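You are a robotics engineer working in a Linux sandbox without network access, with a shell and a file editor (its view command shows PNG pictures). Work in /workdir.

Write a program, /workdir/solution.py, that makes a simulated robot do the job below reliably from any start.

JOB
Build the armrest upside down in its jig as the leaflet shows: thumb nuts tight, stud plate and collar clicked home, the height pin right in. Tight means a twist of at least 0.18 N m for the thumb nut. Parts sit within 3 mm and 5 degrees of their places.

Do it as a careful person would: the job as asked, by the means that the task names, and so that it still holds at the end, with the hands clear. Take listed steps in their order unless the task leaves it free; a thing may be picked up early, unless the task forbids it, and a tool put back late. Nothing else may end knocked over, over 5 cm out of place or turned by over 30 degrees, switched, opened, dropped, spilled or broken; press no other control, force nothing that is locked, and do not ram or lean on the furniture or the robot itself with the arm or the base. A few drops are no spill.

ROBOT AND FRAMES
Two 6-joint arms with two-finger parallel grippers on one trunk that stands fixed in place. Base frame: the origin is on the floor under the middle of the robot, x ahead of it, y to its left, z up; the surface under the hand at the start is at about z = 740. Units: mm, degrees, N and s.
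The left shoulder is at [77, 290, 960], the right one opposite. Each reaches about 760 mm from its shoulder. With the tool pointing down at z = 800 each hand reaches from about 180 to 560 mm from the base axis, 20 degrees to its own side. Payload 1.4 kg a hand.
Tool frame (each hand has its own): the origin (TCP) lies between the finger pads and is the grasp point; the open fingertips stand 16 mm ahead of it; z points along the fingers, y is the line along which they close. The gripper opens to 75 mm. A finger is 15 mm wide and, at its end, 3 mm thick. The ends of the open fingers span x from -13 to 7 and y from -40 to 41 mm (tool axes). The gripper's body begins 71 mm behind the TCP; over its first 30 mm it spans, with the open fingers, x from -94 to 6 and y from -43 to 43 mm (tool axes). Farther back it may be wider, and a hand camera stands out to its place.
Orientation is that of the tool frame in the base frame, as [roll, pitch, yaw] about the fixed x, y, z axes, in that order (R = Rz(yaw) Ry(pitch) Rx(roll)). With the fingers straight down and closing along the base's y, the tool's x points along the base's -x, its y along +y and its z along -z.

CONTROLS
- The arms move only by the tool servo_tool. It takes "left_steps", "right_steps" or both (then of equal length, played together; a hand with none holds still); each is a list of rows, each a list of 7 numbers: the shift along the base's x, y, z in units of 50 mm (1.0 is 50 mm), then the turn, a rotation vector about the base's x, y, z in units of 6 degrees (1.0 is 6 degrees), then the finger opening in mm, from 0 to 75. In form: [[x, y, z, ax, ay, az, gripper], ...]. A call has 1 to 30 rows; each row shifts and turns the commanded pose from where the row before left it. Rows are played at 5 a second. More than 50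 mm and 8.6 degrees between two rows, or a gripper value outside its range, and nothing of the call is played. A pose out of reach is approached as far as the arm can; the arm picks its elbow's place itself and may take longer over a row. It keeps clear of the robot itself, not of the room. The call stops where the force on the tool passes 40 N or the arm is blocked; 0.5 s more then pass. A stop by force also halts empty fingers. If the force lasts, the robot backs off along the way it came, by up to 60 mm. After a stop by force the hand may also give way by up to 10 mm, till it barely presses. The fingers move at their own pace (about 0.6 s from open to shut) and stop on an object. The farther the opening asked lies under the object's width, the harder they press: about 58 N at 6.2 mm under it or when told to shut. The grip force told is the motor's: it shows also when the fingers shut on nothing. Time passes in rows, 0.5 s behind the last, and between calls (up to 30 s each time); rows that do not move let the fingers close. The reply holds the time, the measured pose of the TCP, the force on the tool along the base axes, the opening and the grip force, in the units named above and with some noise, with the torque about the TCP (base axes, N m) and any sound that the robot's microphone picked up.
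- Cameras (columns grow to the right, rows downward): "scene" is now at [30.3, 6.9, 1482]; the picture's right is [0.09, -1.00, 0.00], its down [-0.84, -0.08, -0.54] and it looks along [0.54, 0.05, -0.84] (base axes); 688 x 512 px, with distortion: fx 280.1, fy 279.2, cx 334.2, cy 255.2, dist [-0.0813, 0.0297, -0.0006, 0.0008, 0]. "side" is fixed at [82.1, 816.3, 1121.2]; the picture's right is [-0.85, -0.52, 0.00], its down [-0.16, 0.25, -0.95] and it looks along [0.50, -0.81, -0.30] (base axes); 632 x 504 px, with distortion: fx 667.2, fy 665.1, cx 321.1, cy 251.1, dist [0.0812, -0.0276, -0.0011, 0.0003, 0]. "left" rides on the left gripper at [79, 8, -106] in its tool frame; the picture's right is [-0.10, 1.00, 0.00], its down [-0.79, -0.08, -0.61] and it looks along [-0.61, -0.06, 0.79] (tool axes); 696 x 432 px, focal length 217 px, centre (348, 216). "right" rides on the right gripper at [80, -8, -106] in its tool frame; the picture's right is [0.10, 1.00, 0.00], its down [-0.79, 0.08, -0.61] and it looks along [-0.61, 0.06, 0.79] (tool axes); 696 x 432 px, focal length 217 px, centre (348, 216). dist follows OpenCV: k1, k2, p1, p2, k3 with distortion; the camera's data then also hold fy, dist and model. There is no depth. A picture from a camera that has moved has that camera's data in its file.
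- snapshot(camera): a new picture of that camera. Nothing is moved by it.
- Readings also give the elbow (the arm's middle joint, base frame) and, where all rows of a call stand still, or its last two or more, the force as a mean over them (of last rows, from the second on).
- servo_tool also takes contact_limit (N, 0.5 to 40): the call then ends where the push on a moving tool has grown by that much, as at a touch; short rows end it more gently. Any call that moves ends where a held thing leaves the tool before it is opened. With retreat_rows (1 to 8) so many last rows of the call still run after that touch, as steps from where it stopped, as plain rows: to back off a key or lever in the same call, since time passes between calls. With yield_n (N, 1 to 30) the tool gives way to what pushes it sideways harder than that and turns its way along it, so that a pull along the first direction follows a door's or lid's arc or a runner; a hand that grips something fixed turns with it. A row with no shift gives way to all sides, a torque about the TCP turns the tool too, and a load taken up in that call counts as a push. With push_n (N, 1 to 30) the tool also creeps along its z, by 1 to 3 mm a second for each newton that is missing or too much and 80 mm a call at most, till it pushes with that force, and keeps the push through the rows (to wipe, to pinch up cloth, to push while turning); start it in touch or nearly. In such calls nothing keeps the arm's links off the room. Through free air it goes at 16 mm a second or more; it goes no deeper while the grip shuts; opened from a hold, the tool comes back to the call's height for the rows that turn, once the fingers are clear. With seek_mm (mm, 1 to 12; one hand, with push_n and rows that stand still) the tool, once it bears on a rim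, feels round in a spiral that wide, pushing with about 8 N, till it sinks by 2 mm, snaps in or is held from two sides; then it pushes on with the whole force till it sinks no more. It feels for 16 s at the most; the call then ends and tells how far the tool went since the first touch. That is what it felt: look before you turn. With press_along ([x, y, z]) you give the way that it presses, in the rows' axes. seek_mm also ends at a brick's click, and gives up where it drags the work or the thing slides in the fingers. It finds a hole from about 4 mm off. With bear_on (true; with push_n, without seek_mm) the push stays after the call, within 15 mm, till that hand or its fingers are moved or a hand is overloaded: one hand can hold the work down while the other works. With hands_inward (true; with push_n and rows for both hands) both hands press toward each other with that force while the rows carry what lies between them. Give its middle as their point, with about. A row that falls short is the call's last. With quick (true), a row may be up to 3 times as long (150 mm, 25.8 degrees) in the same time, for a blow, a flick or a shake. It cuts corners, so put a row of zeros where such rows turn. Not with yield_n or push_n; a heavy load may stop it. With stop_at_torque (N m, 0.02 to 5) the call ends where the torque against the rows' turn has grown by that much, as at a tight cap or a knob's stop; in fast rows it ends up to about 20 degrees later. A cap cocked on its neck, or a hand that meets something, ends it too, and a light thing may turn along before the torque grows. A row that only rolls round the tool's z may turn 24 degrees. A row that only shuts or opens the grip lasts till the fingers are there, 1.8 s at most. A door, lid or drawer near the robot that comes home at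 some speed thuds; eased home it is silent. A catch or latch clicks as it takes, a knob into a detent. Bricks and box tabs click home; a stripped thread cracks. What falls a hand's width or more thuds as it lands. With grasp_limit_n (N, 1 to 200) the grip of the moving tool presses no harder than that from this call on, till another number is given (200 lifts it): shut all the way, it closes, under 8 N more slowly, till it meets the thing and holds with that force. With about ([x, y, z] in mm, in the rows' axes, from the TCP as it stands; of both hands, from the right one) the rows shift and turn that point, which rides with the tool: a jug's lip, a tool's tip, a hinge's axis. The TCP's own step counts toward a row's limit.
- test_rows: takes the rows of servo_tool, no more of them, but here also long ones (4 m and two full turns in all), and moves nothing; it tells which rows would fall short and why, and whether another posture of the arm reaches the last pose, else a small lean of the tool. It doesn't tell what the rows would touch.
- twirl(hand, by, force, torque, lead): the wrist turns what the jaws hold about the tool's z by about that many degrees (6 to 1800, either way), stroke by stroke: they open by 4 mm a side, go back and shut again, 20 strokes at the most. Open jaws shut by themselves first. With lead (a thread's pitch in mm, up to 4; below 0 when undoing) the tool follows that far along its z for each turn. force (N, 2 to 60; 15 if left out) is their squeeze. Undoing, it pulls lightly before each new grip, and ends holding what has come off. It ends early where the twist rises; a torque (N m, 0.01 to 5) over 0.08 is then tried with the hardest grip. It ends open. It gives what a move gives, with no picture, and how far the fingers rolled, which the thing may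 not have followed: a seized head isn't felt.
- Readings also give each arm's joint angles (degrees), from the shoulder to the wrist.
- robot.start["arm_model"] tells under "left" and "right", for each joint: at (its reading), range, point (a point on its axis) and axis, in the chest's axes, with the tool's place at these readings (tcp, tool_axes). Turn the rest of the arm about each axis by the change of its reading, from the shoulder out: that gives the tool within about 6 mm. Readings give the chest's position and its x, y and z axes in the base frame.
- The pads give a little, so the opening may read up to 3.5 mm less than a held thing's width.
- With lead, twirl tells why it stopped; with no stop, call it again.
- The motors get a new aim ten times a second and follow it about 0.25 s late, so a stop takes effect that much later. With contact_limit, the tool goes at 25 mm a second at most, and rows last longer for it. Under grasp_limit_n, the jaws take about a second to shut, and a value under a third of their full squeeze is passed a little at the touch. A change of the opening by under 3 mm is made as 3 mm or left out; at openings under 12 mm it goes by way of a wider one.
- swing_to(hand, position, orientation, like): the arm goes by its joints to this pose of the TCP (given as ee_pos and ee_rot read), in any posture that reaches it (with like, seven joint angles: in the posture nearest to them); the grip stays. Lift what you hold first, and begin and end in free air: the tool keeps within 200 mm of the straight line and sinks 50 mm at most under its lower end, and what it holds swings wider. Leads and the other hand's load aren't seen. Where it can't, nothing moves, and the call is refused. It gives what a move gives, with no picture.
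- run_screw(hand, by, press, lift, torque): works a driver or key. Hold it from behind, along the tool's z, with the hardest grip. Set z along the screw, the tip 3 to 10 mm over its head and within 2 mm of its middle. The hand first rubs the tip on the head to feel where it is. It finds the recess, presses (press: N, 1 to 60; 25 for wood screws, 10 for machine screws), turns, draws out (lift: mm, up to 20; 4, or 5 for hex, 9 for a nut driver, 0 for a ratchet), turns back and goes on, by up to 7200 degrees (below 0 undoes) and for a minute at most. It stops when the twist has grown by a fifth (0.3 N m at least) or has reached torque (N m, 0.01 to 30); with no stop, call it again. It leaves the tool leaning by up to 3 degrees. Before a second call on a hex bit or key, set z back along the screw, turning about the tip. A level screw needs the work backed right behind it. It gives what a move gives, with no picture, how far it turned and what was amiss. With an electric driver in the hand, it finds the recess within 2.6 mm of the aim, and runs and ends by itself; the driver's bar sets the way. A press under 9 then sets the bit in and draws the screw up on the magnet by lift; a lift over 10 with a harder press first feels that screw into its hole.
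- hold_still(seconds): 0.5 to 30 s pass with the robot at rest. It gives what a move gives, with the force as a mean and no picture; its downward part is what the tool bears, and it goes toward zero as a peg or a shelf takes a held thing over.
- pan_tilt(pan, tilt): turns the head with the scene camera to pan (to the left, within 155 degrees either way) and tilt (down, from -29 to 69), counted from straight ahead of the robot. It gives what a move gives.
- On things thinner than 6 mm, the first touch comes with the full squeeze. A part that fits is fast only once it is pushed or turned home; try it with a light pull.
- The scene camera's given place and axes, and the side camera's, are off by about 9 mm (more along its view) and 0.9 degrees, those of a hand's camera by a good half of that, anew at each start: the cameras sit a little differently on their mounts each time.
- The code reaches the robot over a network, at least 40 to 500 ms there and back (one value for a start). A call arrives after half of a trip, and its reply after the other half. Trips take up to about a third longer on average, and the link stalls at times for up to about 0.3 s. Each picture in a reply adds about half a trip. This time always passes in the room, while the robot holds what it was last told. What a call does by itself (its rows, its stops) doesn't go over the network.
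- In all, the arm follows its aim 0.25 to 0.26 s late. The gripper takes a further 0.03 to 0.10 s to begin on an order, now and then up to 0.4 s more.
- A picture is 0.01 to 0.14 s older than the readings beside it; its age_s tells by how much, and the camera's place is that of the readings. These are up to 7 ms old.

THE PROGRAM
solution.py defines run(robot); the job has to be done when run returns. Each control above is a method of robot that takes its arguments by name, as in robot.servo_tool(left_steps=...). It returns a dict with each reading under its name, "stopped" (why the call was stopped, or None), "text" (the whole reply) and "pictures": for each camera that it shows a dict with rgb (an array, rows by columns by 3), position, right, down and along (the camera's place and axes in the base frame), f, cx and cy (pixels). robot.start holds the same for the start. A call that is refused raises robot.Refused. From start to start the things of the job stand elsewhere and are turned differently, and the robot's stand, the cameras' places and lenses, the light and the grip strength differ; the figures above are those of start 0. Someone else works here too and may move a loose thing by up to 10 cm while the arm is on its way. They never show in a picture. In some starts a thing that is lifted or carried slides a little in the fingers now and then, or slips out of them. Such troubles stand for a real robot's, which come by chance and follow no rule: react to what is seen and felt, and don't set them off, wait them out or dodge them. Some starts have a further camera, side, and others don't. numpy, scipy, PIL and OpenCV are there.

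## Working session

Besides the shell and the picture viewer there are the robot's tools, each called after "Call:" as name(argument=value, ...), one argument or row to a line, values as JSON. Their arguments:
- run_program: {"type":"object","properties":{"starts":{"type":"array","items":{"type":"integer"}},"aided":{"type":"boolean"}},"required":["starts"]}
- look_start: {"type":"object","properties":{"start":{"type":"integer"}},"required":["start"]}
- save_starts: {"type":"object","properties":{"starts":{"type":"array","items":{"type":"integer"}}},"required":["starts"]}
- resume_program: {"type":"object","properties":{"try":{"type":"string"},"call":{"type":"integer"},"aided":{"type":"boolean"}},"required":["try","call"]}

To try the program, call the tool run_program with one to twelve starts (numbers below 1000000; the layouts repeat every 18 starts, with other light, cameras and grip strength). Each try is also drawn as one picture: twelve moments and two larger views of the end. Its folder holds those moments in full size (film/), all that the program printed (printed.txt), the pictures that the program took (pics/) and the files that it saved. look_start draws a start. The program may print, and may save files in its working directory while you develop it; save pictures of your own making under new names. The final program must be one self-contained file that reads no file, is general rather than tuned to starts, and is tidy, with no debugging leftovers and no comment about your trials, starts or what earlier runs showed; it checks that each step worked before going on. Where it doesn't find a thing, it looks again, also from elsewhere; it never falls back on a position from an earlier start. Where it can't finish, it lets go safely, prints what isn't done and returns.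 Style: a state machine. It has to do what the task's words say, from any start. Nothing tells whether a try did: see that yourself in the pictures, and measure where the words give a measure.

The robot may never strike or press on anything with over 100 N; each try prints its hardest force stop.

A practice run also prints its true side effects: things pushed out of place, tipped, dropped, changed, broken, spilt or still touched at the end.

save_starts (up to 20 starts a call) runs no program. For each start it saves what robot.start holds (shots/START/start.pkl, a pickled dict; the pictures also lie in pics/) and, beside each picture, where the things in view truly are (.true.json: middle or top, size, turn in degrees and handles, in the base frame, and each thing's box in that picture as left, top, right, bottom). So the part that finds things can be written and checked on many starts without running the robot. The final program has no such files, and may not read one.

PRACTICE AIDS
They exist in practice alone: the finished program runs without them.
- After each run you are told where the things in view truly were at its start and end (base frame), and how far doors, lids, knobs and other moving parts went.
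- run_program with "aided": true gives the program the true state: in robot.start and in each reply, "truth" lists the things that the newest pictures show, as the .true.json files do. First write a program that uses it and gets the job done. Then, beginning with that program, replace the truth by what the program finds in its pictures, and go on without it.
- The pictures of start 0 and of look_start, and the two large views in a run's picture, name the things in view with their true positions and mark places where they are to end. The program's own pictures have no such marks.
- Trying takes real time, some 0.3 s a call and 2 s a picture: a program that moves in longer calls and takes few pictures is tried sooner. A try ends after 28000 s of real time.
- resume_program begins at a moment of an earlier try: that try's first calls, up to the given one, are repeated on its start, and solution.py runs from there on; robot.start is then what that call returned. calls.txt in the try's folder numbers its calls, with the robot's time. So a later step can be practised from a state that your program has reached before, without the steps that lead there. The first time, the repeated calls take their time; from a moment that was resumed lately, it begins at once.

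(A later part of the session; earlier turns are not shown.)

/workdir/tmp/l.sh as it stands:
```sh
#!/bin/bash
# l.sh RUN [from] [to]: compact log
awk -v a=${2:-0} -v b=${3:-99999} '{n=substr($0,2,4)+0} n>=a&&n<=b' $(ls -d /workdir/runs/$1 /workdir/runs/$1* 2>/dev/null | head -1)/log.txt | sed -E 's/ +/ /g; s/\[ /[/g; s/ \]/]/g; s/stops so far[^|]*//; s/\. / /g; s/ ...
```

```bash
cd /workdir; cat src/80_job.py src/60_survey.py; cat dev/devrun.py dev/lib.py; cat tmp/k.sh
```

```text
# ---------------------------------------------------------------- the job

SEARCH_ORDER = [COLUMN, PAD, PLATE, STRIP, NUT, PIN, LINER, COLLAR, BRACKET, SPACER]


class Job:
    """The state machine: each state is a method that returns the next one."""

    PATIENCE = 14  # picks, searches and troubles allowed for one seat
    WORTH_CLEARING = 24

    def __init__(self, robot):
        self.robot = robot
        self.arms = [Arm(robot, side) for side in SIDES]
        self.arms[0].other, self.arms[1].other = self.arms[::-1]
        self.dice = np.random.default_rng(2)
        self.seats = armrest()
        self.world = self.seat = self.plan = self.arm = self.offers = self.grasp = self.insertion = self.failed = None
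        self.efforts = self.misses = self.presses = 0

    def run(self, state):
        while state:
            try:
                state = state()
            except (Trouble, self.robot.Refused) as trouble:
                print(trouble)
                log('TROUBLE', trouble)
                if isinstance(trouble, Missing):
                    trouble.part.lose()
                self.efforts += 1
                self.misses += state == self.pick and not isinstance(trouble, (Missing, Dropped))
                self.failed = state
                state = self.recover if self.efforts < self.PATIENCE else self.give_up
            checkpoint(self, state)

    # ------------------------------------------------ finding things

    def locate(self):
        """Finds the bench with the head's camera, and where the hand cameras sit."""
        for arm in self.arms:
            arm.swing([arm.HOME[arm.side]])
        for pan, tilt in ((None, None), (0, 55), (-25, 55), (25, 55)):
            if pan is not None:
                self.robot.pan_tilt(pan=pan, tilt=tilt)
            world = find_bench(self.robot.snapshot(camera="scene")["pictures"]["scene"])
            if world:
                break
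        else:
            raise Trouble("the jig is not to be seen")
        for arm in self.arms:
            arm.world = world
            if not arm.find_mount() and not arm.find_mount():
                raise Trouble(f"the {arm.side} camera does not show the fingers")
        self.world = world
        return self.search

    def search(self):
        """Looks for the parts whose places are not known: near where they last were, else all over the bench."""
        world = self.world
        for wide in (False, True, True):
            lost = sorted((part for part in world.parts if not part.body), key=lambda part: SEARCH_ORDER.index(part.kind))
            traces = [trace for part in lost for trace in part.traces]
            if not lost or not (wide or traces):
                continue
            spots = open_ground(world)
            if not wide:
                spots = spots[np.linalg.norm(spots[:, None, :2] - np.array(traces)[:, :2, 3], axis=2).min(1) < 135]
            height = min(115, 15 + 2 * max(part.kind.shape.radius for part in lost))
            for arm in self.arms:
                rise(arm, height + 45)
                if arm.order < 60:
                    arm.grip(75)
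            world.doubt(spots, height)
            try:
                views = survey(self.arms, spots, most=18 if wide else 6, distances=(200, 330) if wide else (170, 280))
            finally:
                world.unknown = []
            near = np.linalg.norm(spots[:, :2], axis=1).min() < 60
            finder = Finder(views, spots, self.dice, [seat.top for seat in self.seats[:4] if seat.part and near])
            for part in lost:
                hints = [seat.pose for seat in self.seats if seat.kind is part.kind and not seat.part]
                finder.find(part, 6.5 if wide else 5.5, hints + [part.kind.levelled(trace) for trace in part.traces])
                part.traces = []
        return self.choose

    # ------------------------------------------------ the next part

    def choose(self):
        """Takes up the next seat of the leaflet and plans how to fill it."""
        seat = next((seat for seat in self.seats if not seat.part), None)
        if seat is not self.seat:
            self.seat, self.efforts, self.misses, self.presses = seat, 0, 0, 0
        if not seat:
            return self.review
        self.efforts += 1
        if self.efforts >= self.PATIENCE:
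            return self.give_up
        parts = [part for part in self.world.lying() if part.kind is seat.kind and not part.seated]
        if not parts or any(part.traces for part in self.world.parts):
            return self.search
        for part in parts:
            if seat.holds(part.pose, seat.travel - 3) and self.presses < 3:
                self.plan = Plan(self.world, self.arms, part, seat)
                self.arm = self.arm or self.arms[0]
                return self.confirm
        self.offers = sorted((pick for part in parts for pick in Plan(self.world, self.arms, part, seat).picks()),
                             key=lambda pick: pick.cost)
        hindered = not self.offers or self.offers[0].cost > self.WORTH_CLEARING or self.in_the_way(self.offers[0].plan.part)
        return self.clear if hindered else self.pick

    def in_the_way(self, part):
        """A loose part that lies on this one, or where this one has to go."""
        load, seat = Probe.of_shape(part.kind.shape), self.seat
        lifted, entering = along(Z, np.arange(4, 41, 4), part.pose), along(seat.out, np.arange(0, seat.travel + 13, 4), seat.pose)
        for other in self.world.lying([part]):
            if not other.seated and (load.clearance(lifted, [other.body]).min() < -1 or load.clearance(entering, [other.body]).min() < 8):
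                return other
        return None

    def clear(self):
        """Plans to move away what hinders the next part most."""
        world, seat = self.world, self.seat
        parts = [part for part in world.lying() if part.kind is seat.kind and not part.seated]
        part = self.offers[0].plan.part if self.offers else parts[self.efforts % len(parts)]
        least = self.offers[0].cost - 6 if self.offers else np.inf
        blocker = self.in_the_way(part)
        for other in () if blocker else world.lying([part]):
            if not other.seated and other.kind.shape.height(carry(inv(other.pose), [part.middle, seat.pose[:3, 3]]), 200).min() < 70 + part.kind.shape.radius:
                body, other.body = other.body, None
                cost = min([np.inf] + [pick.cost for pick in Plan(world, self.arms, part, seat).picks()])
                other.body = body
                if cost < least:
                    least, blocker = cost, other
        if blocker:
            around = Body(Shape([prism(circle(part.kind.shape.radius + 30, *part.middle[:2], 8), 0, 60)], step=100), [])
            self.offers = Plan(world, self.arms, blocker, keep_off=[around]).picks() or self.offers
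            log('blocker', blocker.kind.name)
        if not self.offers:
            raise Trouble(f"no way to take the {seat.kind.name}")
        return self.pick

    def pick(self):
        self.plan, cost, self.arm, self.grasp, tool = self.offers[min(self.misses, len(self.offers) - 1)]
        log('pick cost', cost)
        self.arm.other.go_home()
        take(self.arm, self.plan.part, self.grasp, tool)
        lift(self.arm)
        return self.deliver

    def deliver(self):
        """Carries the held part to its seat, if the hand can get there as it now holds it."""
        arm = self.arm
        costs, poses = self.plan.seating(arm, Grasps([inv(arm.hold.pose)], self.grasp.widths, [0], [0]), grace=3)
        if not np.isfinite(costs.min()):
            return self.lay
        release = poses[costs.argmin()]
        if arm.held.kind is NUT:
            strokes = Strokes(arm, self.seat, inv(arm.hold.pose), arm.held)
            release = strokes.nut(strokes.first) if strokes.span > 0 else release
        self.insertion = Insertion(arm, self.seat, release)
        self.insertion.approach()
        return self.insert

    def lay(self):
        """Lays the held part where it can be taken better, or where it is out of the way."""
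        arm, plan, part = self.arm, self.plan, self.arm.held
        grasp = Grasps([inv(arm.hold.pose)], self.grasp.widths, [0], [0])
        bodies = self.world.obstacles([part])
        for goal in (plan, Plan(self.world, self.arms, part, keep_off=plan.keep_off)):
            costs, leans = goal.laying(arm, grasp, grace=3)
            for k in np.argsort(costs, axis=None)[:min(np.isfinite(costs).sum(), 60)]:
                rest, stand, _ = np.unravel_index(k, costs.shape)
                pose = goal.places.stands[stand] @ leans[rest, 0]
                poses = along(Z, np.array([1.0, 20]), pose)
                if np.isfinite(holding(arm, poses, grasp, bodies, grace=3)).all():
                    try:
                        way = arm.route(arm.aim(poses[1] @ grasp.poses[0])[1])
                    except Trouble:
                        continue
                    log('lay', costs.ravel()[k], to_twist(pose))
                    arm.swing(way)
                    lay_down(arm, pose, -goal.places.rests[rest, 2, :3])
                    return self.choose
        raise Trouble(f"no place to lay the {part.kind.name} down")

    # ------------------------------------------------ putting it in

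    def insert(self):
        if not self.insertion.work_in():
            raise Trouble(f"the {self.seat.kind.name} does not find its seat")
        let_go(self.arm)
        self.presses = 0
        return self.confirm

    def tighten(self):
        """Runs a nut down its stud, stroke by stroke, until it takes the twist."""
        seat, part = self.seat, self.plan.part
        strokes = Strokes.longest(self.arms, seat, part)
        log('strokes', strokes.arm.side, strokes.first, strokes.span, to_twist(strokes.grasp))
        if strokes.span < 15:
            raise Trouble("no room to turn the thumb nut")
        self.arm = strokes.arm
        withdraw(self.arm.other)
        self.arm.other.go_home()
        withdraw(self.arm)
        print(f"the thumb nut takes a twist of {strokes.tighten():.2f} N m")
        seat.loose = False
        withdraw(self.arm)
        return self.confirm

    def confirm(self):
        """Looks whether the part sits in its place; it may need a push, or lie beside it."""
        arm, seat, part = self.arm, self.seat, self.plan.part
        views = []
        for _ in range(2):
            views += filter(None, [inspect(arm, part, views) if views else arm.look()])
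            poses = [part.pose] + list(along(seat.out, np.arange(0, max(seat.lack(part.pose), 0) + 4, 3), part.kind.twin(seat.pose, part.pose)))
            share = find_among(views, part, poses, lambda pose: spread(1.2, 1.2))
            log('confirm', part.kind.name, round(share, 2), to_twist(inv(seat.pose) @ part.kind.twin(part.pose, seat.pose)), true_of(part.kind.name))
            if share > 0.5 and seat.loose and seat.holds(part.pose, seat.travel - 3):
                return self.tighten
            if share > 0.5 and seat.holds(part.pose, 2.2):
                seat.fill(part, views)
                print(f"the {part.kind.name} is in its place")
                return self.choose
        if share < 0.45:
            raise Missing(part)
        return self.push if seat.holds(part.pose, seat.travel - 3) and self.presses < 3 else self.choose

    def push(self):
        """Presses a part home that stands proud of its seat."""
        seat, part = self.seat, self.plan.part
        self.presses += 1
        self.arm = poke(self.arms, part, carry(part.pose, part.kind.presses), -seat.out,
                        Insertion.FIRM if seat.snap else 8 * self.presses, seat.lack(part.pose))
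        return self.confirm

    def review(self):
        return None

    # ------------------------------------------------ when things go wrong

    def recover(self):
        """Gets the hands clear after a trouble, and looks at what may have caused it."""
        if not self.world:
            return self.locate
        for arm in self.arms:
            if arm.held:
                if self.plan.seat and self.seat.holds(arm.pose @ arm.hold.pose, self.seat.travel + 5):
                    back_out(arm, self.seat)
                if arm.free_room(arm.joints[None])[0] < arm.MARGIN:
                    lift(arm)
                return self.deliver if self.failed == self.pick or self.efforts % 2 and self.failed == self.deliver else self.lay
            withdraw(arm)
        if self.arm and self.arm.look():
            check_around(self.arm)
        return self.choose

    def give_up(self):
        """Sets down what is held, takes the hands away and tells what is not done."""
        for arm in self.arms if self.world else ():
            try:
                if arm.held:
                    arm.press(-Z, 3, 6)
                    let_go(arm)
                withdraw(arm)
                arm.go_home()
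            except (Trouble, self.robot.Refused) as trouble:
                print(trouble)
        print("not done:", ", ".join(seat.kind.name for seat in self.seats if not seat.part))


def run(robot):
    job = Job(robot)
    job.run(job.locate)
# ---------------------------------------------------------------- looking over the bench

def open_ground(world):
    """Spots on the table where a loose part may lie."""
    spots = grid(np.arange(-280, 231, 30), np.arange(-510, 421, 30), 15)
    return spots[world.leaflet.shape.height(carry(inv(world.leaflet.pose), spots)) > 5]


def survey(arms, spots, wanted=2.2, most=18, distances=(200, 330)):
    """Pictures that show every spot from several sides."""
    views, seen, need = [], [], np.full(len(spots), wanted)
    for _ in range(most):
        offers = []
        for arm in arms:
            if arm.held:
                continue
            joints, cameras = arm.viewpoints(spots[need > 0.3], distances, 4000)
            sights = unit(cameras[:, None, :3, 3] - spots)
            gain = np.clip((arm.shows(cameras, spots) - 0.45) / 0.45, 0, 1) * np.clip(sights[..., 2] / 0.6, 0, 1)
            for earlier, amount in seen:
                gain *= 1 - amount * np.clip(1 - angle_between(sights, earlier) / 35, 0, 1)
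            worth = np.minimum(gain, need) @ (0.4 + need / wanted) * (1 - arm.sweep(arm.joints, joints) / 6000)
            offers.append((worth.max(initial=0), arm, joints, worth))
        best, arm, joints, worth = max(offers, key=lambda offer: offer[0])
        if best < 0.02 * len(spots):
            break
        if arm.other.sweep(arm.other.joints, arm.HOME[arm.other.side]) > 40 and arm.other.pose[1, 3] * SIDES[arm.side] > -150:
            arm.other.go_home()
        view = arm.look() if arm.visit_best(joints, worth) else None
        if view:
            sights = unit(view.pose[:3, 3] - spots)
            gain = np.clip((arm.shows(view.pose[None], spots)[0] - 0.45) / 0.45, 0, 1) * np.clip(sights[:, 2] / 0.6, 0, 1)
            amount = gain.copy()
            for earlier, share in seen:
                gain *= 1 - share * np.clip(1 - angle_between(sights, earlier) / 35, 0, 1)
            need = np.maximum(need - gain, 0)
            seen.append((sights, amount))
            views.append(view)
            if need.max() <= 0.3:
                break
    return views


def inspect(arm, part, earlier=()):
    """A close picture of one part from a side from which it has not been seen yet, or None."""
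    shape = part.kind.shape
    points = carry(part.pose, shape.cloud[::len(shape.cloud) // 30 + 1])
    joints, cameras = arm.viewpoints(part.middle[None], (110 + shape.radius / 2, 200 + shape.radius / 2))
    worth = arm.shows(cameras, points).mean(1) * (1 - arm.sweep(arm.joints, joints) / 4000)
    for view in earlier:
        worth *= np.minimum(angle_between(cameras[:, :3, 3] - part.middle, view.pose[:3, 3] - part.middle) / 50, 1)
    others = [body for body in arm.world.in_sight() if body is not part.body]
    for k in np.argsort(-worth)[:40]:
        hidden = [body.shape.hides(carry(inv(body.pose), points), carry(inv(body.pose), cameras[k, None, :3, 3])[0]) for body in others]
        worth[k] *= 2 - np.any(hidden, 0).mean() * 2
    return arm.look() if arm.visit_best(joints, worth) else None
"""Development wrapper: runs the sources with logging hooks."""
import glob,sys,pickle,time,io,traceback,os
for _f in sorted(glob.glob('/workdir/src/*.py')):
    exec(compile(open(_f).read(),_f,'exec'))
np.set_printoptions(precision=2,suppress=True,linewidth=200)
_G=globals()
def _named():
    d={}
    for k,v in list(_G.items()):
        if isinstance(v,Kind): d['K:'+k]=v; d['S:'+k]=v.shape
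        elif isinstance(v,Shape): d['G:'+k]=v
    for s in (1,-1): d[f'F:{s}']=FINGERS[s]
    for s in SIDES: d['B:'+s]=BODY_ROOM[s]
    return d
class _P(pickle.Pickler):
    def __init__(s,f): super().__init__(f); s.ids={id(v):k for k,v in _named().items()}
    def persistent_id(s,o):
        if isinstance(o,Tap): return 'robot'
        return s.ids.get(id(o))
class _U(pickle.Unpickler):
    robot=None
    def find_class(s,m,n):
        if n in _G and m in ('devrun','lib','__main__','builtins') and isinstance(_G[n],type): return _G[n]
        return super().find_class(m,n)
    def persistent_load(s,k): return s.robot if k=='robot' else _named()[k]
def dump(o,path):
    with open(path,'wb') as f: _P(f).dump(o)
def undump(path,robot=None):
    with open(path,'rb') as f:
        u=_U(f); u.robot=robot; return u.load()
View.__getstate__=lambda s:{k:v for k,v in s.__dict__.items() if k in('chain','bodies','focal','middle','rgb','size','quality','n')}
def _setstate(s,d):
    s.__dict__.update(d); s.smooth=cv2.GaussianBlur(s.rgb.astype(np.float32),(0,0),0.6)
View.__setstate__=_setstate
LOG=None; T0=time.time(); TAP=None
def log(*a):
    if LOG: print(f'[{TAP.n:4d} {TAP.t:6.0f} {time.process_time():5.0f}]',*a,file=LOG,flush=True)
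class Tap:
    def __init__(s,robot):
        s.raw=open('raw.txt','w'); s.r=robot; s.n=0; s.t=robot.start['time']; s.start=robot.start; s.Refused=robot.Refused; s.pics=0
    def __getattr__(s,k):
        f=getattr(s.r,k)
        def g(**kw):
            r=f(**kw); s.n+=1; print('#',s.n,k,{a:(np.round(b,3).tolist() if isinstance(b,list) else b) for a,b in kw.items()},'\n'+r['text'],file=s.raw,flush=True); s.t=r.get('time',s.t); s.last=r
            if k=='snapshot': s.pics+=1
            else:
                h='left' if 'left_steps' in kw else 'right' if 'right_steps' in kw else kw.get('hand')
                if h:
                    rows=np.array(kw.get(h+'_steps',[[0]*7]))
                    ex={a:b for a,b in kw.items() if not a.endswith('_steps') and a!='press_along'}
                    txt=[l for l in r["text"].split("\n") if l and not any(l.startswith(p) for p in("time:","left_","right_","chest","head","left joints","right joints"))]
                    log('   ',k[:5],h[0],len(rows),rows[:,:6].sum(0)*[50,50,50,6,6,6],'g',rows[-1,6],ex or '','->',np.array(r[h+'_ee_pos']),'F',np.array(r[h+'_contact_force']),'T',np.array(r[h+'_torque']),'gap',r[h+'_finger_gap'],r[h+'_grip_force'],' | '.join(txt))
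            return r
        return g
_look=Arm.look
def _logged_look(s,*a,**k):
    before=s.pose; v=_look(s,*a,**k)
    if v is None:
        log('LOOK',s.side,'FAILED'); return v
    v.n=TAP.n; tool=v.chain[0]
    log('look',s.side,'q%.2f'%v.quality,'miss',to_twist(inv(before)@tool.pose),'sd',np.sqrt(np.diag(tool.cov)))
    os.makedirs('views',exist_ok=True); dump(v,f'views/{TAP.n:04d}.pkl')
    return v
def true_of(name):
    return [(t['centre'],t['yaw'],t['tilt']) for t in TAP.last.get('truth',[]) if t['name']==name]
def begin(robot):
    global LOG,TAP
    LOG=open('log.txt','w'); TAP=Tap(robot); Arm.look=_logged_look
    return TAP
def checkpoint(job,state):
    os.makedirs('cp',exist_ok=True); name=state.__name__ if state else 'end'
    log('== STATE',name, job.seat.kind.name if getattr(job,'seat',None) else '')
    dump((job,name),f'cp/{TAP.n:04d}_{name}.pkl')
def restore(robot,path):
    """continue from a checkpoint; call numbering goes on"""
    job,name=undump(glob.glob(path)[0],robot); robot.n=int(os.path.basename(glob.glob(path)[0])[:4])
    return job,(getattr(job,name) if name!='end' else None)
import sys
sys.path.insert(0,'/workdir/dev')
from devrun import *
from ds import load,sheet
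def overlay(view,box=None,s=2,gamma=.8,bodies=None,raw=False):
    if box is None: box=(0,0,*view.size)
    box=[int(b) for b in box]
    pad=200; im=cv2.copyMakeBorder(view.rgb,pad,pad,pad,pad,cv2.BORDER_CONSTANT)
    im=im[max(box[1]+pad,0):box[3]+pad,max(box[0]+pad,0):box[2]+pad]
    if im.size==0: return np.zeros((8,8,3),np.uint8)
    im=(255*(im/255.)**gamma).astype(np.uint8)
    im=cv2.resize(im,None,fx=s,fy=s,interpolation=cv2.INTER_CUBIC)
    if raw: return im
    for b in (view.bodies if bodies is None else bodies):
        m=Match(view,b,3,spacing=max(1.5,5/s))
        if not len(m.index): continue
        miss,vote=m.nearest(np.zeros(len(m.index)),.8)
        for p,v in zip(m.pixels,vote):
            c=(0,255,0) if v>.4 else (255,0,255)
            q=((p-box[:2]+.5)*s-.5)
            cv2.circle(im,(int(round(q[0])),int(round(q[1]))),1 if s>=3 else 0,c,-1)
    return im
def around(view,p,r):
    c=view.project([p])[0]; return (c[0]-r,c[1]-r,c[0]+r,c[1]+r)
#!/bin/bash
# k.sh RUN [from] [to] [pattern to drop]: log without looks/shares/plain servo lines
/workdir/tmp/l.sh $1 ${2:-0} ${3:-99999} | grep -vE "${4:-look (left|right)|shares|servo [lr] [0-9]+ \[[^]]*\] g [0-9.]+ -> .*[0-9] *$}"
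```

```bash
cd /workdir; cat src/62_detect.py; cat tmp/l.sh tmp/v.py tmp/p.py; ls runs/031_start1; tail -5 runs/031_start1/calls.txt; nproc; free -m; df -h /workdir
```

```text
# ---------------------------------------------------------------- finding parts in pictures

class Aspects:
    """A few edge samples of a shape for each direction from which it may be seen."""

    WAYS = unit(np.c_[np.sqrt(1 - np.linspace(-0.995, 0.995, 140)[:, None] ** 2)
                      * rot(Z, np.arange(140) * 137.508)[:, :2, 0], np.linspace(-0.995, 0.995, 140)])
    known = {}

    def __init__(self, shape, count=48):
        picks, self.lengths = [], np.zeros(len(self.WAYS))
        for k, way in enumerate(self.WAYS):
            eye = shape.centre + max(260, 3 * shape.radius) * way
            index = shape.facing(eye)
            index = index[~shape.hides(shape.points[index], eye)]
            outer = (shape.side_a[index] @ way) * (shape.side_b[index] @ way) < 0
            drawn = np.cumsum(shape.length[index] * np.linalg.norm(np.cross(shape.tangent[index], way), axis=1) * (1 + outer) / 2)
            picks.append(index[np.searchsorted(drawn, (np.arange(count) + 0.5) / count * drawn[-1])])
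            self.lengths[k] = drawn[-1]
        self.points = np.swapaxes(shape.points[picks], 1, 2).astype(np.float32)
        self.tangents = np.swapaxes(shape.tangent[picks], 1, 2).astype(np.float32)

    @classmethod
    def of(cls, shape):
        if shape not in cls.known:
            cls.known[shape] = cls(shape)
        return cls.known[shape]


def silhouette(view, bodies):
    """The pixels that some bodies cover."""
    mask, back = np.zeros(view.size[::-1], np.uint8), inv(view.pose)
    for body in bodies:
        for solid in body.shape.solids:
            seen = carry(back @ body.pose, solid.points)
            if seen[:, 2].min() < 15 < seen[:, 2].max():
                front, behind = seen[seen[:, 2] > 15], seen[seen[:, 2] <= 15, None]
                cuts = behind + (front - behind) * (15 - behind[..., 2:]) / (front - behind)[..., 2:]
                seen = np.vstack([front, cuts.reshape(-1, 3)])
            if seen[:, 2].max() > 15:
                cv2.fillConvexPoly(mask, cv2.convexHull(np.rint(view.pixels(seen)).astype(np.int32)), 1)
    return mask


def materials_in(view):
    """For each material the pixels that may show it, judged against the colour of the boards."""
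    colour = log_colour(view.smooth)
    wood = silhouette(view, [body for body in view.bodies if body.shape is BENCH]) > silhouette(
        view, [body for body in view.bodies if body.shape not in (BENCH, RESTS, STAND)])
    usual = np.median(colour[wood], 0) if wood.sum() > 1500 else np.median(colour[:150], (0, 1)) + [0.05, -0.15, -0.3]
    red, green, blue = np.moveaxis(colour - usual, 2, 0)
    light, warmth, tint = (red + green + blue) / 3, red - blue, green - (red + blue) / 2
    neutral = (warmth > -0.6) & (np.abs(tint) < 0.2)
    return {"blue": warmth < -0.6, "red": (warmth > 0.3) & (tint < -0.22), "yellow": (warmth > 0.45) & (tint > 0.14),
            "black": neutral & (light < -0.5) & (warmth < 0.05), "white": neutral & (warmth < -0.08) & (light > -0.5),
            "grey": neutral & (warmth < -0.18), "metal": neutral & (warmth < -0.06)}


class Evidence:
    """Maps of one picture that tell quickly how well a part would fit at many poses."""

    BINS, WIDTHS = 8, (3.0, 1.3)

    def __init__(self, view):
        self.view, self.back = view, inv(view.pose)
        grey = view.smooth.mean(2, keepdims=True)
        mixed = np.concatenate([grey, 0.8 * (view.smooth - grey)], 2)
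        du, dv = (cv2.Sobel(mixed, -1, *order, scale=1 / 8) for order in ((1, 0), (0, 1)))
        uu, vv, uv = (cv2.GaussianBlur(np.sum(a * b, 2), (0, 0), 0.6) for a, b in ((du, du), (dv, dv), (du, dv)))
        slope, angle = np.hypot(uu - vv, 2 * uv) ** 0.5, np.arctan2(2 * uv, uu - vv) / 2
        pixels = np.dstack(np.meshgrid(*map(np.arange, view.size))).astype(np.float32)
        step = np.dstack([np.cos(angle), np.sin(angle)])
        ridge = slope >= np.maximum(*(cv2.remap(slope, pixels + k * step, None, cv2.INTER_LINEAR) for k in (1, -1)))
        ratio = (slope / (1 + 0.02 * cv2.erode(grey, np.ones((3, 3))))) ** 2
        strength = ridge * ratio / (ratio + 3)
        for body in view.bodies:
            if body.shape is BENCH:
                for u, v in np.rint(view.project(BENCH.points[view.outline(body, 1.0)[0]])).astype(int):
                    strength[v - 1:v + 2, u - 1:u + 2] *= 0.5
        self.edges = np.zeros((len(self.WIDTHS), self.BINS) + slope.shape, np.int8)
        for k in range(self.BINS):
            along = (strength * np.maximum(np.cos(2 * (angle - np.pi * k / self.BINS)), 0) ** 2).astype(np.float32)
            for level, width in enumerate(self.WIDTHS):
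                near = np.minimum(cv2.GaussianBlur(along, (0, 0), width) * width * 2.5, 1)
                self.edges[level, k] = 100 * (near - 0.7 * cv2.blur(near, (25, 25)) - 0.1)
        self.busy = np.minimum(cv2.GaussianBlur((strength ** 2).astype(np.float32), (0, 0), 1.8) * 4.5, 1)
        self.busy = np.rint(100 * (self.busy - 0.4 * cv2.blur(self.busy, (25, 25)))).astype(np.int8)
        self.materials = materials_in(view)
        self.beside = {name: cv2.dilate(shown.astype(np.uint8), np.ones((5, 5))) > 0 for name, shown in self.materials.items()}
        self.open = np.zeros(slope.shape, bool)
        self.open[2:-2, 2:-2] = True
        self.cover([body for body in view.bodies if body.shape not in (BENCH, RESTS, STAND)])

    def cover(self, bodies):
        """Leaves out what these bodies explain."""
        self.open &= cv2.dilate(silhouette(self.view, bodies), np.ones((5, 5))) == 0
        self.edges *= self.open

    def index(self, seen):
        """Flat pixel numbers of points (n, 3, m) in the camera's axes."""
        view, depth = self.view, np.maximum(seen[:, 2], 1)
        u, v = (np.clip(seen[:, k] / depth * np.float32(view.focal[k]) + np.float32(view.middle[k] + 0.5), 0, view.size[k] - 1)
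                .astype(np.int32) for k in (0, 1))
        return v * np.int32(view.size[0]) + u

    def score(self, shape, poses, level, material=None):
        """Pixels of outline that lie on edges, less those that do not."""
        aspects, score = Aspects.of(shape), np.zeros(len(poses))
        middles = carry(self.back, poses[:, :3, :3] @ shape.centre + poses[:, :3, 3])
        scale = self.view.focal[0] / np.linalg.norm(middles, axis=1)
        some = np.flatnonzero((middles[:, 2] > 30) & (scale * shape.radius ** 0.25 > 0.9)
                              & self.view.inside(self.view.pixels(middles), -shape.radius / 2))
        local = (self.back @ poses[some]).astype(np.float32)
        turn = local[:, :3, :3]
        way = np.argmax(-np.einsum("nk,nkj->nj", middles[some], turn) @ aspects.WAYS.T, 1)
        seen = turn @ aspects.points[way] + local[:, :3, 3:]
        along = turn @ aspects.tangents[way]
        du, dv = (along[:, k] * seen[:, 2] - along[:, 2] * seen[:, k] for k in (0, 1))
        bins = np.rint(np.arctan2(du, -dv) * np.float32(self.BINS / np.pi)).astype(np.int32) % self.BINS
        pixels = self.index(seen)
        votes = self.edges[level].take(bins * self.open.size + pixels)
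        if material:
            votes = np.where(self.beside[material].take(pixels), votes, np.minimum(votes, votes // 4))
        score[some] = votes.mean(1) / 100 * aspects.lengths[way] * np.minimum(scale[some], 1.3)
        return score


def evolve(poses, rate, shape, dice, rounds=((6, 0), (4, 0), (3, 0), (2, 0), (1.5, 1), (1, 1)), keep=120, young=10):
    """Improves the best of many poses by random changes; returns unlike ones, the best first."""
    marks = shape.centre + 0.6 * shape.radius * np.eye(3)
    for mm, level in rounds:
        score = rate(poses, level)
        order = np.argsort(-score)[:40 * keep]
        order = order[thinned(carry(poses[order], marks).reshape(-1, 9), 3 * mm + 0.3 * shape.radius)[:keep]]
        best = poses[order]
        count = (young * 3 / (1 + 6 * np.arange(len(best)) / keep)).astype(int)
        middles = np.repeat(best @ shift(*shape.centre), count, 0)
        twists = dice.standard_normal((len(middles), 6)) * mm * dice.uniform(0.3, 1, (len(middles), 1))
        twists[:, 3:] *= 70 / shape.radius
        twists[::2, 2:5] = 0
        places = frame(place=middles[:, :3, 3])
        poses = np.concatenate([best, places @ from_twist(twists) @ inv(places) @ middles @ shift(*-shape.centre)])
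    score = rate(poses, rounds[-1][1])
    order = np.argsort(-score)
    return poses[order], score[order]


def lying_turns(kind, dice):
    """Sets of turns in which a part may lie: on each of its rests, level or leaning, facing every way."""
    step = min(230 / kind.shape.radius, 15)
    for down in kind.rests:
        upright = abs(down[2]) > 0.99
        yaws = np.arange(0, 360 / (len(kind.symmetries) if upright else 1), step)
        level = rot(Z, yaws) @ turn_onto(down, -Z)
        yield level
        for lean in (4, 8, 12, 16, 22) if kind is BRACKET else (400 / kind.shape.radius,):
            yaws = dice.uniform(0, 360, max(len(level), 24))
            leans = from_twist(dice.normal(size=(len(yaws), 6)) * [0, 0, 0, lean, lean, 0])[:, :3, :3]
            yield leans @ rot(Z, yaws) @ level[0]


class Finder:
    """Finds parts in a set of pictures of some stretch of the bench."""

    CELL, LAYERS = 4.0, 20

    def __init__(self, views, spots, dice, floors=()):
        self.views, self.dice, self.floors = views, dice, (0, BOARD) + tuple(floors)
        self.maps = [Evidence(view) for view in views]
        self.low = spots.min(0)[:2] - 110
        xs, ys = (np.arange(a, b + 110, self.CELL) for a, b in zip(self.low, spots.max(0)))
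        self.cells = (len(xs), len(ys), self.LAYERS)
        voxels = grid(xs, ys, np.arange(self.LAYERS) * self.CELL).astype(np.float32)
        self.ground = np.zeros(self.cells[:2], np.uint8)
        self.ground[tuple(np.rint((spots[:, :2] - self.low) / self.CELL).astype(int).T)] = 1
        self.ground = cv2.dilate(self.ground, np.ones((9, 9))) > 0
        self.sights = []
        for evidence in self.maps:
            seen = voxels @ evidence.back[:3, :3].T.astype(np.float32) + evidence.back[:3, 3].astype(np.float32)
            near = np.flatnonzero((seen[:, 2] > 30) & (np.einsum("nk,nk->n", seen, seen) < 430 ** 2))
            pixels = evidence.index(seen[near].T[None])[0]
            shown = evidence.open.ravel()[pixels]
            self.sights.append((near[shown].astype(np.int32), pixels[shown]))

    def edges_in_space(self, material):
        """For each cell of space, how well the pictures agree on an edge of this material."""
        total, count = np.zeros((2, np.prod(self.cells)), np.float32)
        for evidence, (cells, pixels) in zip(self.maps, self.sights):
            total[cells] += (evidence.busy * evidence.beside[material] * evidence.open).take(pixels)
            count[cells] += evidence.open.take(pixels)
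        volume = (total / (count + 1)).reshape(self.cells)
        volume[..., -1] = 0
        return volume

    def guesses(self, kind):
        """Poses on the table or a board at which many of the part's edges meet edges in space."""
        shape, volume = kind.shape, self.edges_in_space(kind.material)
        most = cv2.blur(volume.max(2), (max(3, int(shape.radius / 5)),) * 2) * self.ground
        cells = np.c_[np.unravel_index(np.argsort(-most.ravel())[:min(8000, self.ground.sum())], most.shape)]
        volume = np.pad(volume, ((32, 32), (32, 32), (0, 0)))
        strides = np.array(volume.strides) // volume.itemsize
        numbers, aspects, poses = (cells + 32) @ strides[:2], Aspects.of(shape), []
        for turns in lying_turns(kind, self.dice):
            each = min(4 + 1500 // len(turns), len(cells) - 1)
            for turn, bottom in zip(turns, lowest(shape, turns)):
                points = aspects.points[np.argmax(aspects.WAYS @ turn[2]), :, ::2].T @ turn.T
                for height in self.floors + (2 * BOARD,) * (kind in (STRIP, PIN)):
                    origin = np.r_[-(turn @ shape.centre)[:2], height - bottom]
                    steps = np.rint((points + origin) / self.CELL).astype(int)
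                    steps[:, 2] = np.clip(steps[:, 2], 0, self.LAYERS - 1)
                    best = np.argpartition(-volume.take(numbers + (steps @ strides)[:, None]).sum(0), each)[:each]
                    poses.append(frame(turn, np.c_[self.low + self.CELL * cells[best], np.zeros(each)] + origin))
        return np.concatenate(poses)

    def likeness(self, part):
        """The share of the part's pixels that have its colour."""
        right = total = 0
        for evidence in self.maps:
            covered = (silhouette(evidence.view, [part.body]) > 0) & evidence.open
            right, total = right + np.sum(evidence.materials[part.kind.material] & covered), total + covered.sum()
        return right / max(total, 1)

    def judge(self, part, pose, cov):
        """Fits the part from a pose; gives the merit of the result, and the result."""
        part.put(pose, cov)
        views = [copy.copy(view) for view in self.views]
        for view in views:
            view.bodies = view.bodies + [part.body]
        fit = Fit(views, [part.node]).settle()
        shown, share = support(views, part.body)
        merit = (share - 0.3) * np.sqrt(shown) if share > 0.42 and self.likeness(part) > 0.35 else 0
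        return merit, part.pose, fit.cov + spread(0.3, 0.3)

    def find(self, part, least, hints=()):
        """Looks for one part and tells whether it was found."""
        kind, shape = part.kind, part.kind.shape

        def rate(poses, level):
            return sum(evidence.score(shape, poses, level, kind.material) for evidence in self.maps)

        poses, scores = evolve(np.concatenate([self.guesses(kind), np.reshape(hints, (-1, 4, 4))]), rate, shape, self.dice)
        poses, results = kind.face_up(poses[scores > 0.5 * scores[0]]), [(0, None, None)]
        while len(poses) and len(results) < 6:
            results.append(self.judge(part, poses[0], spread(2, 3)))
            level = kind.levelled(part.pose)
            if kind.differences(level, part.pose) < 9:
                merit, *rest = self.judge(part, level, upright_spread(level, 2, 0.3, 0.3, 3))
                results.append((1.08 * merit, *rest))
            poses = poses[kind.differences(poses, poses[0]) > 10]
        merit, pose, cov = max(results, key=lambda result: result[0])
        log('find', kind.name, round(merit, 1), None if pose is None else to_twist(pose))
        if merit < least:
            part.body = None
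            return False
        part.put(*kind.settled(pose, cov))
        for evidence in self.maps:
            evidence.view.bodies.append(part.body)
            evidence.cover([part.body])
        return True
#!/bin/bash
# l.sh RUN [from] [to]: compact log
awk -v a=${2:-0} -v b=${3:-99999} '{n=substr($0,2,4)+0} n>=a&&n<=b' $(ls -d /workdir/runs/$1 /workdir/runs/$1* 2>/dev/null | head -1)/log.txt | sed -E 's/ +/ /g; s/\[ /[/g; s/ \]/]/g; s/stops so far[^|]*//; s/\. / /g; s/\.\]/]/g; s/; the commanded pose now.*//; s/ sd \[.*//' | cut -c1-${W:-200}
import sys,glob; sys.path.insert(0,'dev')
from lib import *
# usage: v.py run n[,n..] [scale] [x0,y0,x1,y1] [raw]
run=glob.glob(f'runs/{sys.argv[1]}*')[0]; s=float(sys.argv[3]) if len(sys.argv)>3 else 1
box=eval(sys.argv[4]) if len(sys.argv)>4 and sys.argv[4]!='-' else None
ims=[]; cv2.imwrite("tmp/a.png",np.zeros((8,8,3),np.uint8))
for n in sys.argv[2].split(','):
    v=undump(f'{run}/views/{int(n):04d}.pkl')
    for raw in ([True,False] if 'both' in sys.argv else ['raw' in sys.argv]):
        im=overlay(v,box,s,raw=raw).copy(); cv2.putText(im,n,(4,14),0,.5,(255,255,0),1); ims.append(im)
cols=max(1,min(len(ims),1500//ims[0].shape[1]))
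while len(ims)%cols: ims.append(0*ims[0])
cv2.imwrite('tmp/a.png',np.vstack([np.hstack(ims[i:i+cols]) for i in range(0,len(ims),cols)])[...,::-1])
import sys,glob; sys.path.insert(0,'dev')
from lib import *
# p.py kindname scale radius run:n ...   crops round the nearest body of that kind, raw above, overlay below
kind=eval(sys.argv[1]); s=float(sys.argv[2]); r=int(sys.argv[3]); cols=[]
for a in sys.argv[4:]:
    run,ns=a.split(':'); run=glob.glob(f'runs/{run}')+glob.glob(f'runs/{run}*')
    for n in ns.split(','):
        v=undump(f'{run[0]}/views/{int(n):04d}.pkl')
        b=min((b for b in v.bodies if b.shape is kind.shape),key=lambda b:np.linalg.norm(b.pose[:3,3]-v.chain[0].pose[:3,3]))
        bx=[int(x) for x in around(v,carry(b.pose,[kind.shape.centre])[0],r)]; bx[2]=bx[0]+2*r; bx[3]=bx[1]+2*r
        im=np.vstack([overlay(v,bx,s,gamma=.7,raw=True),overlay(v,bx,s,gamma=.7,bodies=[b])]).copy(); cv2.putText(im,n,(4,14),0,.5,(255,255,0),1); cols.append(im)
cv2.imwrite('tmp/a.png',np.hstack(cols)[...,::-1])
calls.txt
cp
film
film.png
log.txt
pics
printed.txt
raw.txt
solution.py
views
1332 2206.2 s servo_tool
1333 2208.5 s servo_tool
1334 2208.6 s snapshot
1335 2211.9 s servo_tool
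1336 2212.0 s snapshot
2
               total        used        free      shared  buff/cache   available
Mem:            3984         322        3713          13         146        3662
Swap:              0           0           0
Filesystem      Size  Used Avail Use% Mounted on
/dev/vda        252G  7.4G   74G  10% /
```

View /workdir/start0/pics/000_scene.png

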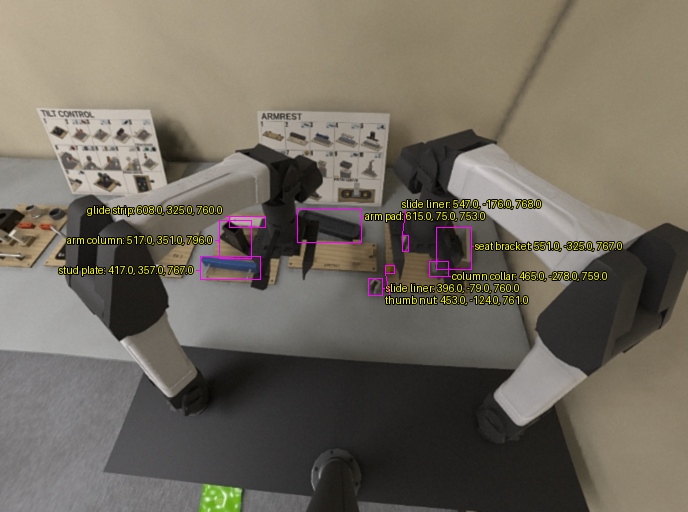

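```bash
cd /workdir; W=190 tmp/k.sh 031 1140 1340; ls runs/031_start1/cp
```

```text
[1140 1858 59] lack [-0.98 0.89 98.5 0.43 -0.04 -0.02] [([548.0, 51.0, 968.0], -90.0, 0)]
[1141 1865 59] servo l 30 [0 0 0 0 0 0] g 0.0 {'push_n': 5.0} -> [520.6 67.8 956] F [-0.3 0 -0.6] T [0.06 -0.04 0.01] gap 7.8 60.2 
[1142 1868 59] servo l 13 [0 0 0 0 0 0] g 0.0 {'push_n': 5.0} -> [520.9 67.9 935.1] F [-2.7 -0.1 3.4] T [0.11 0.21 0] gap 7.8 59.8 
[1143 1868 59] lack [1.82 0.13 -0.02 -0.26 -1.09 -0.28] [([548.0, 50.0, 870.0], -90.0, 1)]
[1144 1870 59] servo l 8 [0 0 0 0 0 0] g 0.0 {'push_n': 1} -> [520.9 67.7 935.5] F [-0.6 0.8 2.5] T [0.13 0.13 0] gap 7.8 60.3 
[1146 1873 59] == STATE confirm seat bracket
[1147 1873 59] confirm seat bracket 0.78 [1.75 0.37 0.02 -0.26 -0.38 -0.36] [([548.0, 49.0, 869.0], -90.0, 0)]
[1147 1873 59] == STATE choose seat bracket
[1147 1873 60] == STATE pick height pin
[1147 1873 60] pick cost 3.74985809956466
[1148 1880 60] take height pin grasp [8.43 0 51.07 -0 -130 -0] skew 0.0
[1148 1880 61] reach height pin right open 41.4 way [-0.35 -0 0.94] 40.0
[1151 1884 61] steer [-3.58 -1.37 -0.72] [-0.72 -0.01 -0.55]
[1153 1885 61] steer [0.1 0.55 1.13] [0.2 0.02 0.42]
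[1155 1888 61] steer [1.62 0.67 1.1] [0.38 -0.05 0.56]
[1157 1891 61] steer [-0.69 -0.16 0.27] [-0.2 0.44 -0.09]
[1159 1892 61] at [0.1 -0.48 0.09]
[1161 1894 61] hold [-1.5 -0.07 -0.01 -0.09 -0.35 -0.11] bias [0.04 0.1 0 0.13 -0.05 0] False
[1163 1896 61] == STATE deliver height pin
[1165 1902 64] steer [-2.03 -1.67 1.45] [0.17 -0.11 -0.46]
[1165 1902 64] == STATE insert height pin
[1168 1908 64] steer [1.96 0.59 0.57] [-0.14 -0.17 0.22]
[1170 1911 64] steer [0.96 0.66 -0.5] [-0.09 0.08 0.09]
[1172 1914 64] SLIP 3.952912519633282
[1172 1914 64] lack [-7.29 1.49 28.39 2.37 8.42 -0] [([475.0, 50.0, 838.0], -89.0, 89)]
[1176 1922 65] steer [-0.84 0.55 -0.62] [0.11 -0.09 -0.32]
[1178 1926 65] lack [-4.67 2.26 33.21 0.51 1.19 0] [([469.0, 51.0, 837.0], -90.0, 97)]
[1182 1933 65] steer [-1.61 -0.01 -0.04] [0.02 0 -0.28]
[1184 1936 66] lack [-1.88 2.85 33.75 0.75 1.02 -0] [([469.0, 52.0, 840.0], -90.0, 97)]
[1188 1943 66] steer [0.9 0.73 1.8] [-0.13 -0.4 0.18]
[1190 1947 66] lack [-5.21 0.69 33.02 0.8 1.2 0] [([470.0, 49.0, 837.0], -90.0, 97)]
[1194 1954 66] steer [-0.57 -0.22 -0.12] [-0.02 -0.25 -0.1]
[1196 1957 67] lack [-2.96 1.38 32.53 1.14 1.14 -0] [([471.0, 50.0, 839.0], -90.0, 96)]
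[1200 1964 67] steer [0.46 1.2 -0.75] [0.2 0.07 -0.04]
[1202 1968 67] lack [-3.16 1.82 33.64 0.64 1.19 0] [([469.0, 51.0, 839.0], -90.0, 96)]
[1206 1975 68] steer [0.99 0.92 0.83] [-0.12 0.13 0.22]
[1208 1978 68] lack [-4.48 0.17 33.44 0.89 0.86 0] [([470.0, 49.0, 837.0], -90.0, 97)]
[1212 1985 68] steer [0.87 0.12 -1.34] [-0.12 0.12 -0.22]
[1214 1989 68] lack [-1.7 0.8 33.53 0.69 1.19 -0] [([469.0, 50.0, 840.0], -90.0, 96)]
[1218 1996 69] steer [0.58 0.23 -0.47] [0.05 -0.08 -0.26]
[1220 2000 69] lack [-4.82 1.48 32.64 0.56 1.27 -0] [([470.0, 50.0, 837.0], -90.0, 96)]
[1221 2001 69] TROUBLE the height pin does not find its seat
[1221 2001 69] == STATE recover height pin
[1223 2004 69] == STATE lay height pin
[1223 2004 72] lay 12.365383994786725 [-186.75 35.35 2.57 32.16 55.71 -53.89]
[1225 2013 73] steer [0.73 -1.58 3.86] [0.14 0.02 0.68]
[1228 2015 73] steer [1.48 -0.15 0.25] [0.26 0.06 -0.18]
[1229 2017 73] servo r 8 [0 0 0 0 0 0] g 0.0 {'push_n': 2} -> [335 50.1 777.2] F [-1.9 -0.5 3.3] T [0.03 0.08 -0.02] gap 21.7 59.7 
[1233 2020 73] laid 0.2 [-183.21 44.13 3.64 41 68.67 -51.86] [([351.0, 103.0, 749.0], -88.0, 76)]
[1233 2020 73] TROUBLE the height pin is not where it was
[1233 2020 73] == STATE recover height pin
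[1234 2020 73] == STATE choose height pin
[1234 2020 73] == STATE search height pin
[1248 2048 79] find height pin 10.0 [-180.08 48.45 3.64 -15.63 75.12 -5.51]
[1248 2048 79] == STATE choose height pin
[1248 2048 79] == STATE pick height pin
[1248 2048 79] pick cost 5.609022404237416
[1249 2056 79] take height pin grasp [-10.83 0 45.91 0 100 0] skew 0.0
[1249 2056 79] reach height pin right open 31.4 way [-0.01 -0.26 0.97] 40.0
[1252 2062 80] steer [1.1 -2.85 1.16] [0.63 0.08 -0.44]
[1254 2063 80] steer [0.35 -1.77 -1.93] [0.3 0.19 -0.2]
[1256 2064 80] steer [0.66 -0.22 -1] [0.2 0.09 -0.19]
[1258 2067 80] steer [-1.25 -0.9 2.94] [-0.31 -0.05 0.09]
[1260 2070 81] steer [-0.2 0.8 1.08] [0.13 0.16 0.04]
[1262 2072 81] at [-0.24 -0.71 0.17]
[1264 2073 81] hold [0.86 -0.22 1.54 0 0.11 -0.02] bias [0.52 0.3 0.17 0.31 -0.47 -0] False
[1266 2075 81] == STATE deliver height pin
[1269 2084 83] steer [-2.14 2.57 -0.63] [-0.1 -0.77 0.57]
[1269 2084 83] == STATE insert height pin
[1272 2090 83] steer [1.52 -1.78 -1.28] [-0.02 0.08 -0.27]
[1274 2093 83] steer [0.94 1.69 -1.62] [-0.07 0.01 0.2]
[1276 2096 84] steer [0.64 -0.67 2] [-0.05 0.14 -0.04]
[1278 2100 84] lack [-0.36 0.69 32.33 0.82 -1.41 0] [([472.0, 51.0, 839.0], -89.0, 90)]
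[1282 2107 84] steer [0.01 1.03 -0.74] [-0.05 0.15 -0.16]
[1284 2110 84] lack [-0.18 0.35 32.22 0.84 0.05 -0] [([471.0, 50.0, 838.0], -87.0, 89)]
[1288 2117 85] steer [0.07 0.39 1.15] [-0.26 -0.1 0.11]
[1290 2121 85] lack [-0.32 1.13 32.93 1.19 -1.6 0] [([472.0, 51.0, 839.0], -88.0, 90)]
[1294 2128 85] steer [0.11 -0.89 0.08] [-0.15 0.02 0.24]
[1296 2131 86] lack [0.18 -0.72 30.78 0.69 -0.18 0] [([472.0, 49.0, 838.0], -89.0, 90)]
[1297 2134 86] servo r 8 [24.52 1.69 -0 -0.1 0.11 -0.62] g 0.0 {'contact_limit': 18} -> [471.2 43 850] F [-0.6 -0.4 0.5] T [-0.03 0.02 0.04] gap 22.4 60.2 
[1298 2134 86] lack [-0.17 -0.44 5.68 -0.02 -0.23 0] [([497.0, 50.0, 838.0], -90.0, 90)]
[1300 2137 86] == STATE confirm height pin
[1301 2137 87] confirm height pin 0.92 [-0.31 -0.18 5.63 -0.19 -0.16 0] [([497.0, 50.0, 837.0], -90.0, 90)]
[1303 2147 90] confirm height pin 0.72 [-0.44 0.2 6.01 0.12 -0.07 -0] [([497.0, 50.0, 837.0], -90.0, 90)]
[1303 2147 90] == STATE push height pin
[1303 2147 90] poke left [-52.1 0.24 100.92 -47.57 116.42 -37.67]
[1307 2159 92] steer [-2.33 0.36 1.12] [-0.1 0.22 0.55]
[1309 2160 92] steer [1.87 -0.03 0.4] [0.22 -0.32 -0.6]
[1312 2162 92] steer [0.57 0.71 -0.64] [-0.12 -0.09 -0.04]
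[1313 2165 92] servo l 10 [0 0 0 0 0 0] g 0.0 {'push_n': 6} -> [462.6 40.2 846.3] F [-4.4 0.9 0.6] T [0 0.01 0.04] gap 0.0 45.2 
[1314 2169 92] servo l 13 [0 0 0 0 0 0] g 0.0 {'push_n': 8} -> [504.6 41.6 852.7] F [-1.6 0.6 0.3] T [-0.05 -0.04 0.01] gap 0.0 45.1 
[1315 2170 92] servo l 6 [0 0 0 0 0 0] g 0.0 {'push_n': 1} -> [511.5 41.5 852.7] F [-1.6 0.2 1.3] T [-0.02 -0.01 0.04] gap 0.0 44.7 
[1317 2173 92] == STATE confirm height pin
[1318 2173 93] LOOK left FAILED
[1318 2173 93] confirm height pin 0.0 [-0.44 0.2 6.01 0.12 -0.07 -0] [([583.0, 50.0, 805.0], -11.0, 13)]
[1319 2173 93] LOOK left FAILED
[1319 2173 93] confirm height pin 0.0 [-0.44 0.2 6.01 0.12 -0.07 -0] [([583.0, 50.0, 805.0], -11.0, 13)]
[1319 2173 93] TROUBLE the height pin is not where it was
[1319 2173 93] == STATE recover height pin
[1321 2175 94] LOOK left FAILED
[1321 2175 94] == STATE choose height pin
[1321 2175 94] == STATE search height pin
[1325 2186 97] LOOK left FAILED
[1327 2189 98] LOOK left FAILED
[1329 2193 99] LOOK left FAILED
[1331 2196 101] LOOK left FAILED
[1334 2208 104] LOOK left FAILED
[1336 2212 106] LOOK left FAILED
0555_confirm.pkl
0556_choose.pkl
0556_pick.pkl
0574_deliver.pkl
0576_insert.pkl
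0591_confirm.pkl
0592_tighten.pkl
0803_confirm.pkl
0804_choose.pkl
0804_pick.pkl
0817_deliver.pkl
0820_insert.pkl
0838_confirm.pkl
0839_choose.pkl
0839_pick.pkl
0854_deliver.pkl
0856_insert.pkl
0914_recover.pkl
0915_recover.pkl
0917_lay.pkl
0927_choose.pkl
0927_pick.pkl
0943_deliver.pkl
0945_insert.pkl
1003_recover.pkl
1006_lay.pkl
1016_choose.pkl
1016_pick.pkl
1031_deliver.pkl
1033_insert.pkl
1047_confirm.pkl
1048_choose.pkl
1048_pick.pkl
1062_deliver.pkl
1064_insert.pkl
1076_confirm.pkl
1077_choose.pkl
1077_pick.pkl
1094_deliver.pkl
1094_lay.pkl
1110_choose.pkl
1110_pick.pkl
1132_deliver.pkl
1135_insert.pkl
1146_confirm.pkl
1147_choose.pkl
1147_pick.pkl
1163_deliver.pkl
1165_insert.pkl
1221_recover.pkl
1223_lay.pkl
1233_recover.pkl
1234_choose.pkl
1234_search.pkl
1248_choose.pkl
1248_pick.pkl
1266_deliver.pkl
1269_insert.pkl
1300_confirm.pkl
1303_push.pkl
1317_confirm.pkl
1319_recover.pkl
1321_choose.pkl
1321_search.pkl
```

View /workdir/runs/031_start1/film.png

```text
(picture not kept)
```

```bash
cd /workdir; timeout 100 python tmp/p.py PIN 4 45 031:1161,1170,1172,1176; W=190 tmp/l.sh 031 1166 1178 | grep -E "shares|SLIP"
```

```text
[1168 1908 64] shares 0.81 0.81 [0.21 0.36 0.15 0.36 -0.2 -0] [2.5 4.21 -0.03 4.91 -2.83 -0.03]
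[1170 1911 64] shares 0.86 0.85 [0.3 0.49 0.16 0.48 -0.27 -0.01] [1.11 2.11 0.71 2.6 -1.34 -0]
[1172 1914 64] shares 0.82 0.92 [0.22 0.34 0.16 0.33 -0.18 -0] [3.85 6.25 -0.25 7.28 -4.33 -0.04]
[1172 1914 64] SLIP 3.952912519633282
[1176 1922 65] shares 0.9 0.93 [0.2 0.29 0.01 0.34 -0.2 -0] [1.22 1.93 -0.43 2.35 -1.44 -0.03]
[1178 1926 65] shares 0.92 0.95 [0.2 0.28 0.02 0.36 -0.22 -0.01] [1.13 1.78 -0.2 2.22 -1.36 -0.02]
```

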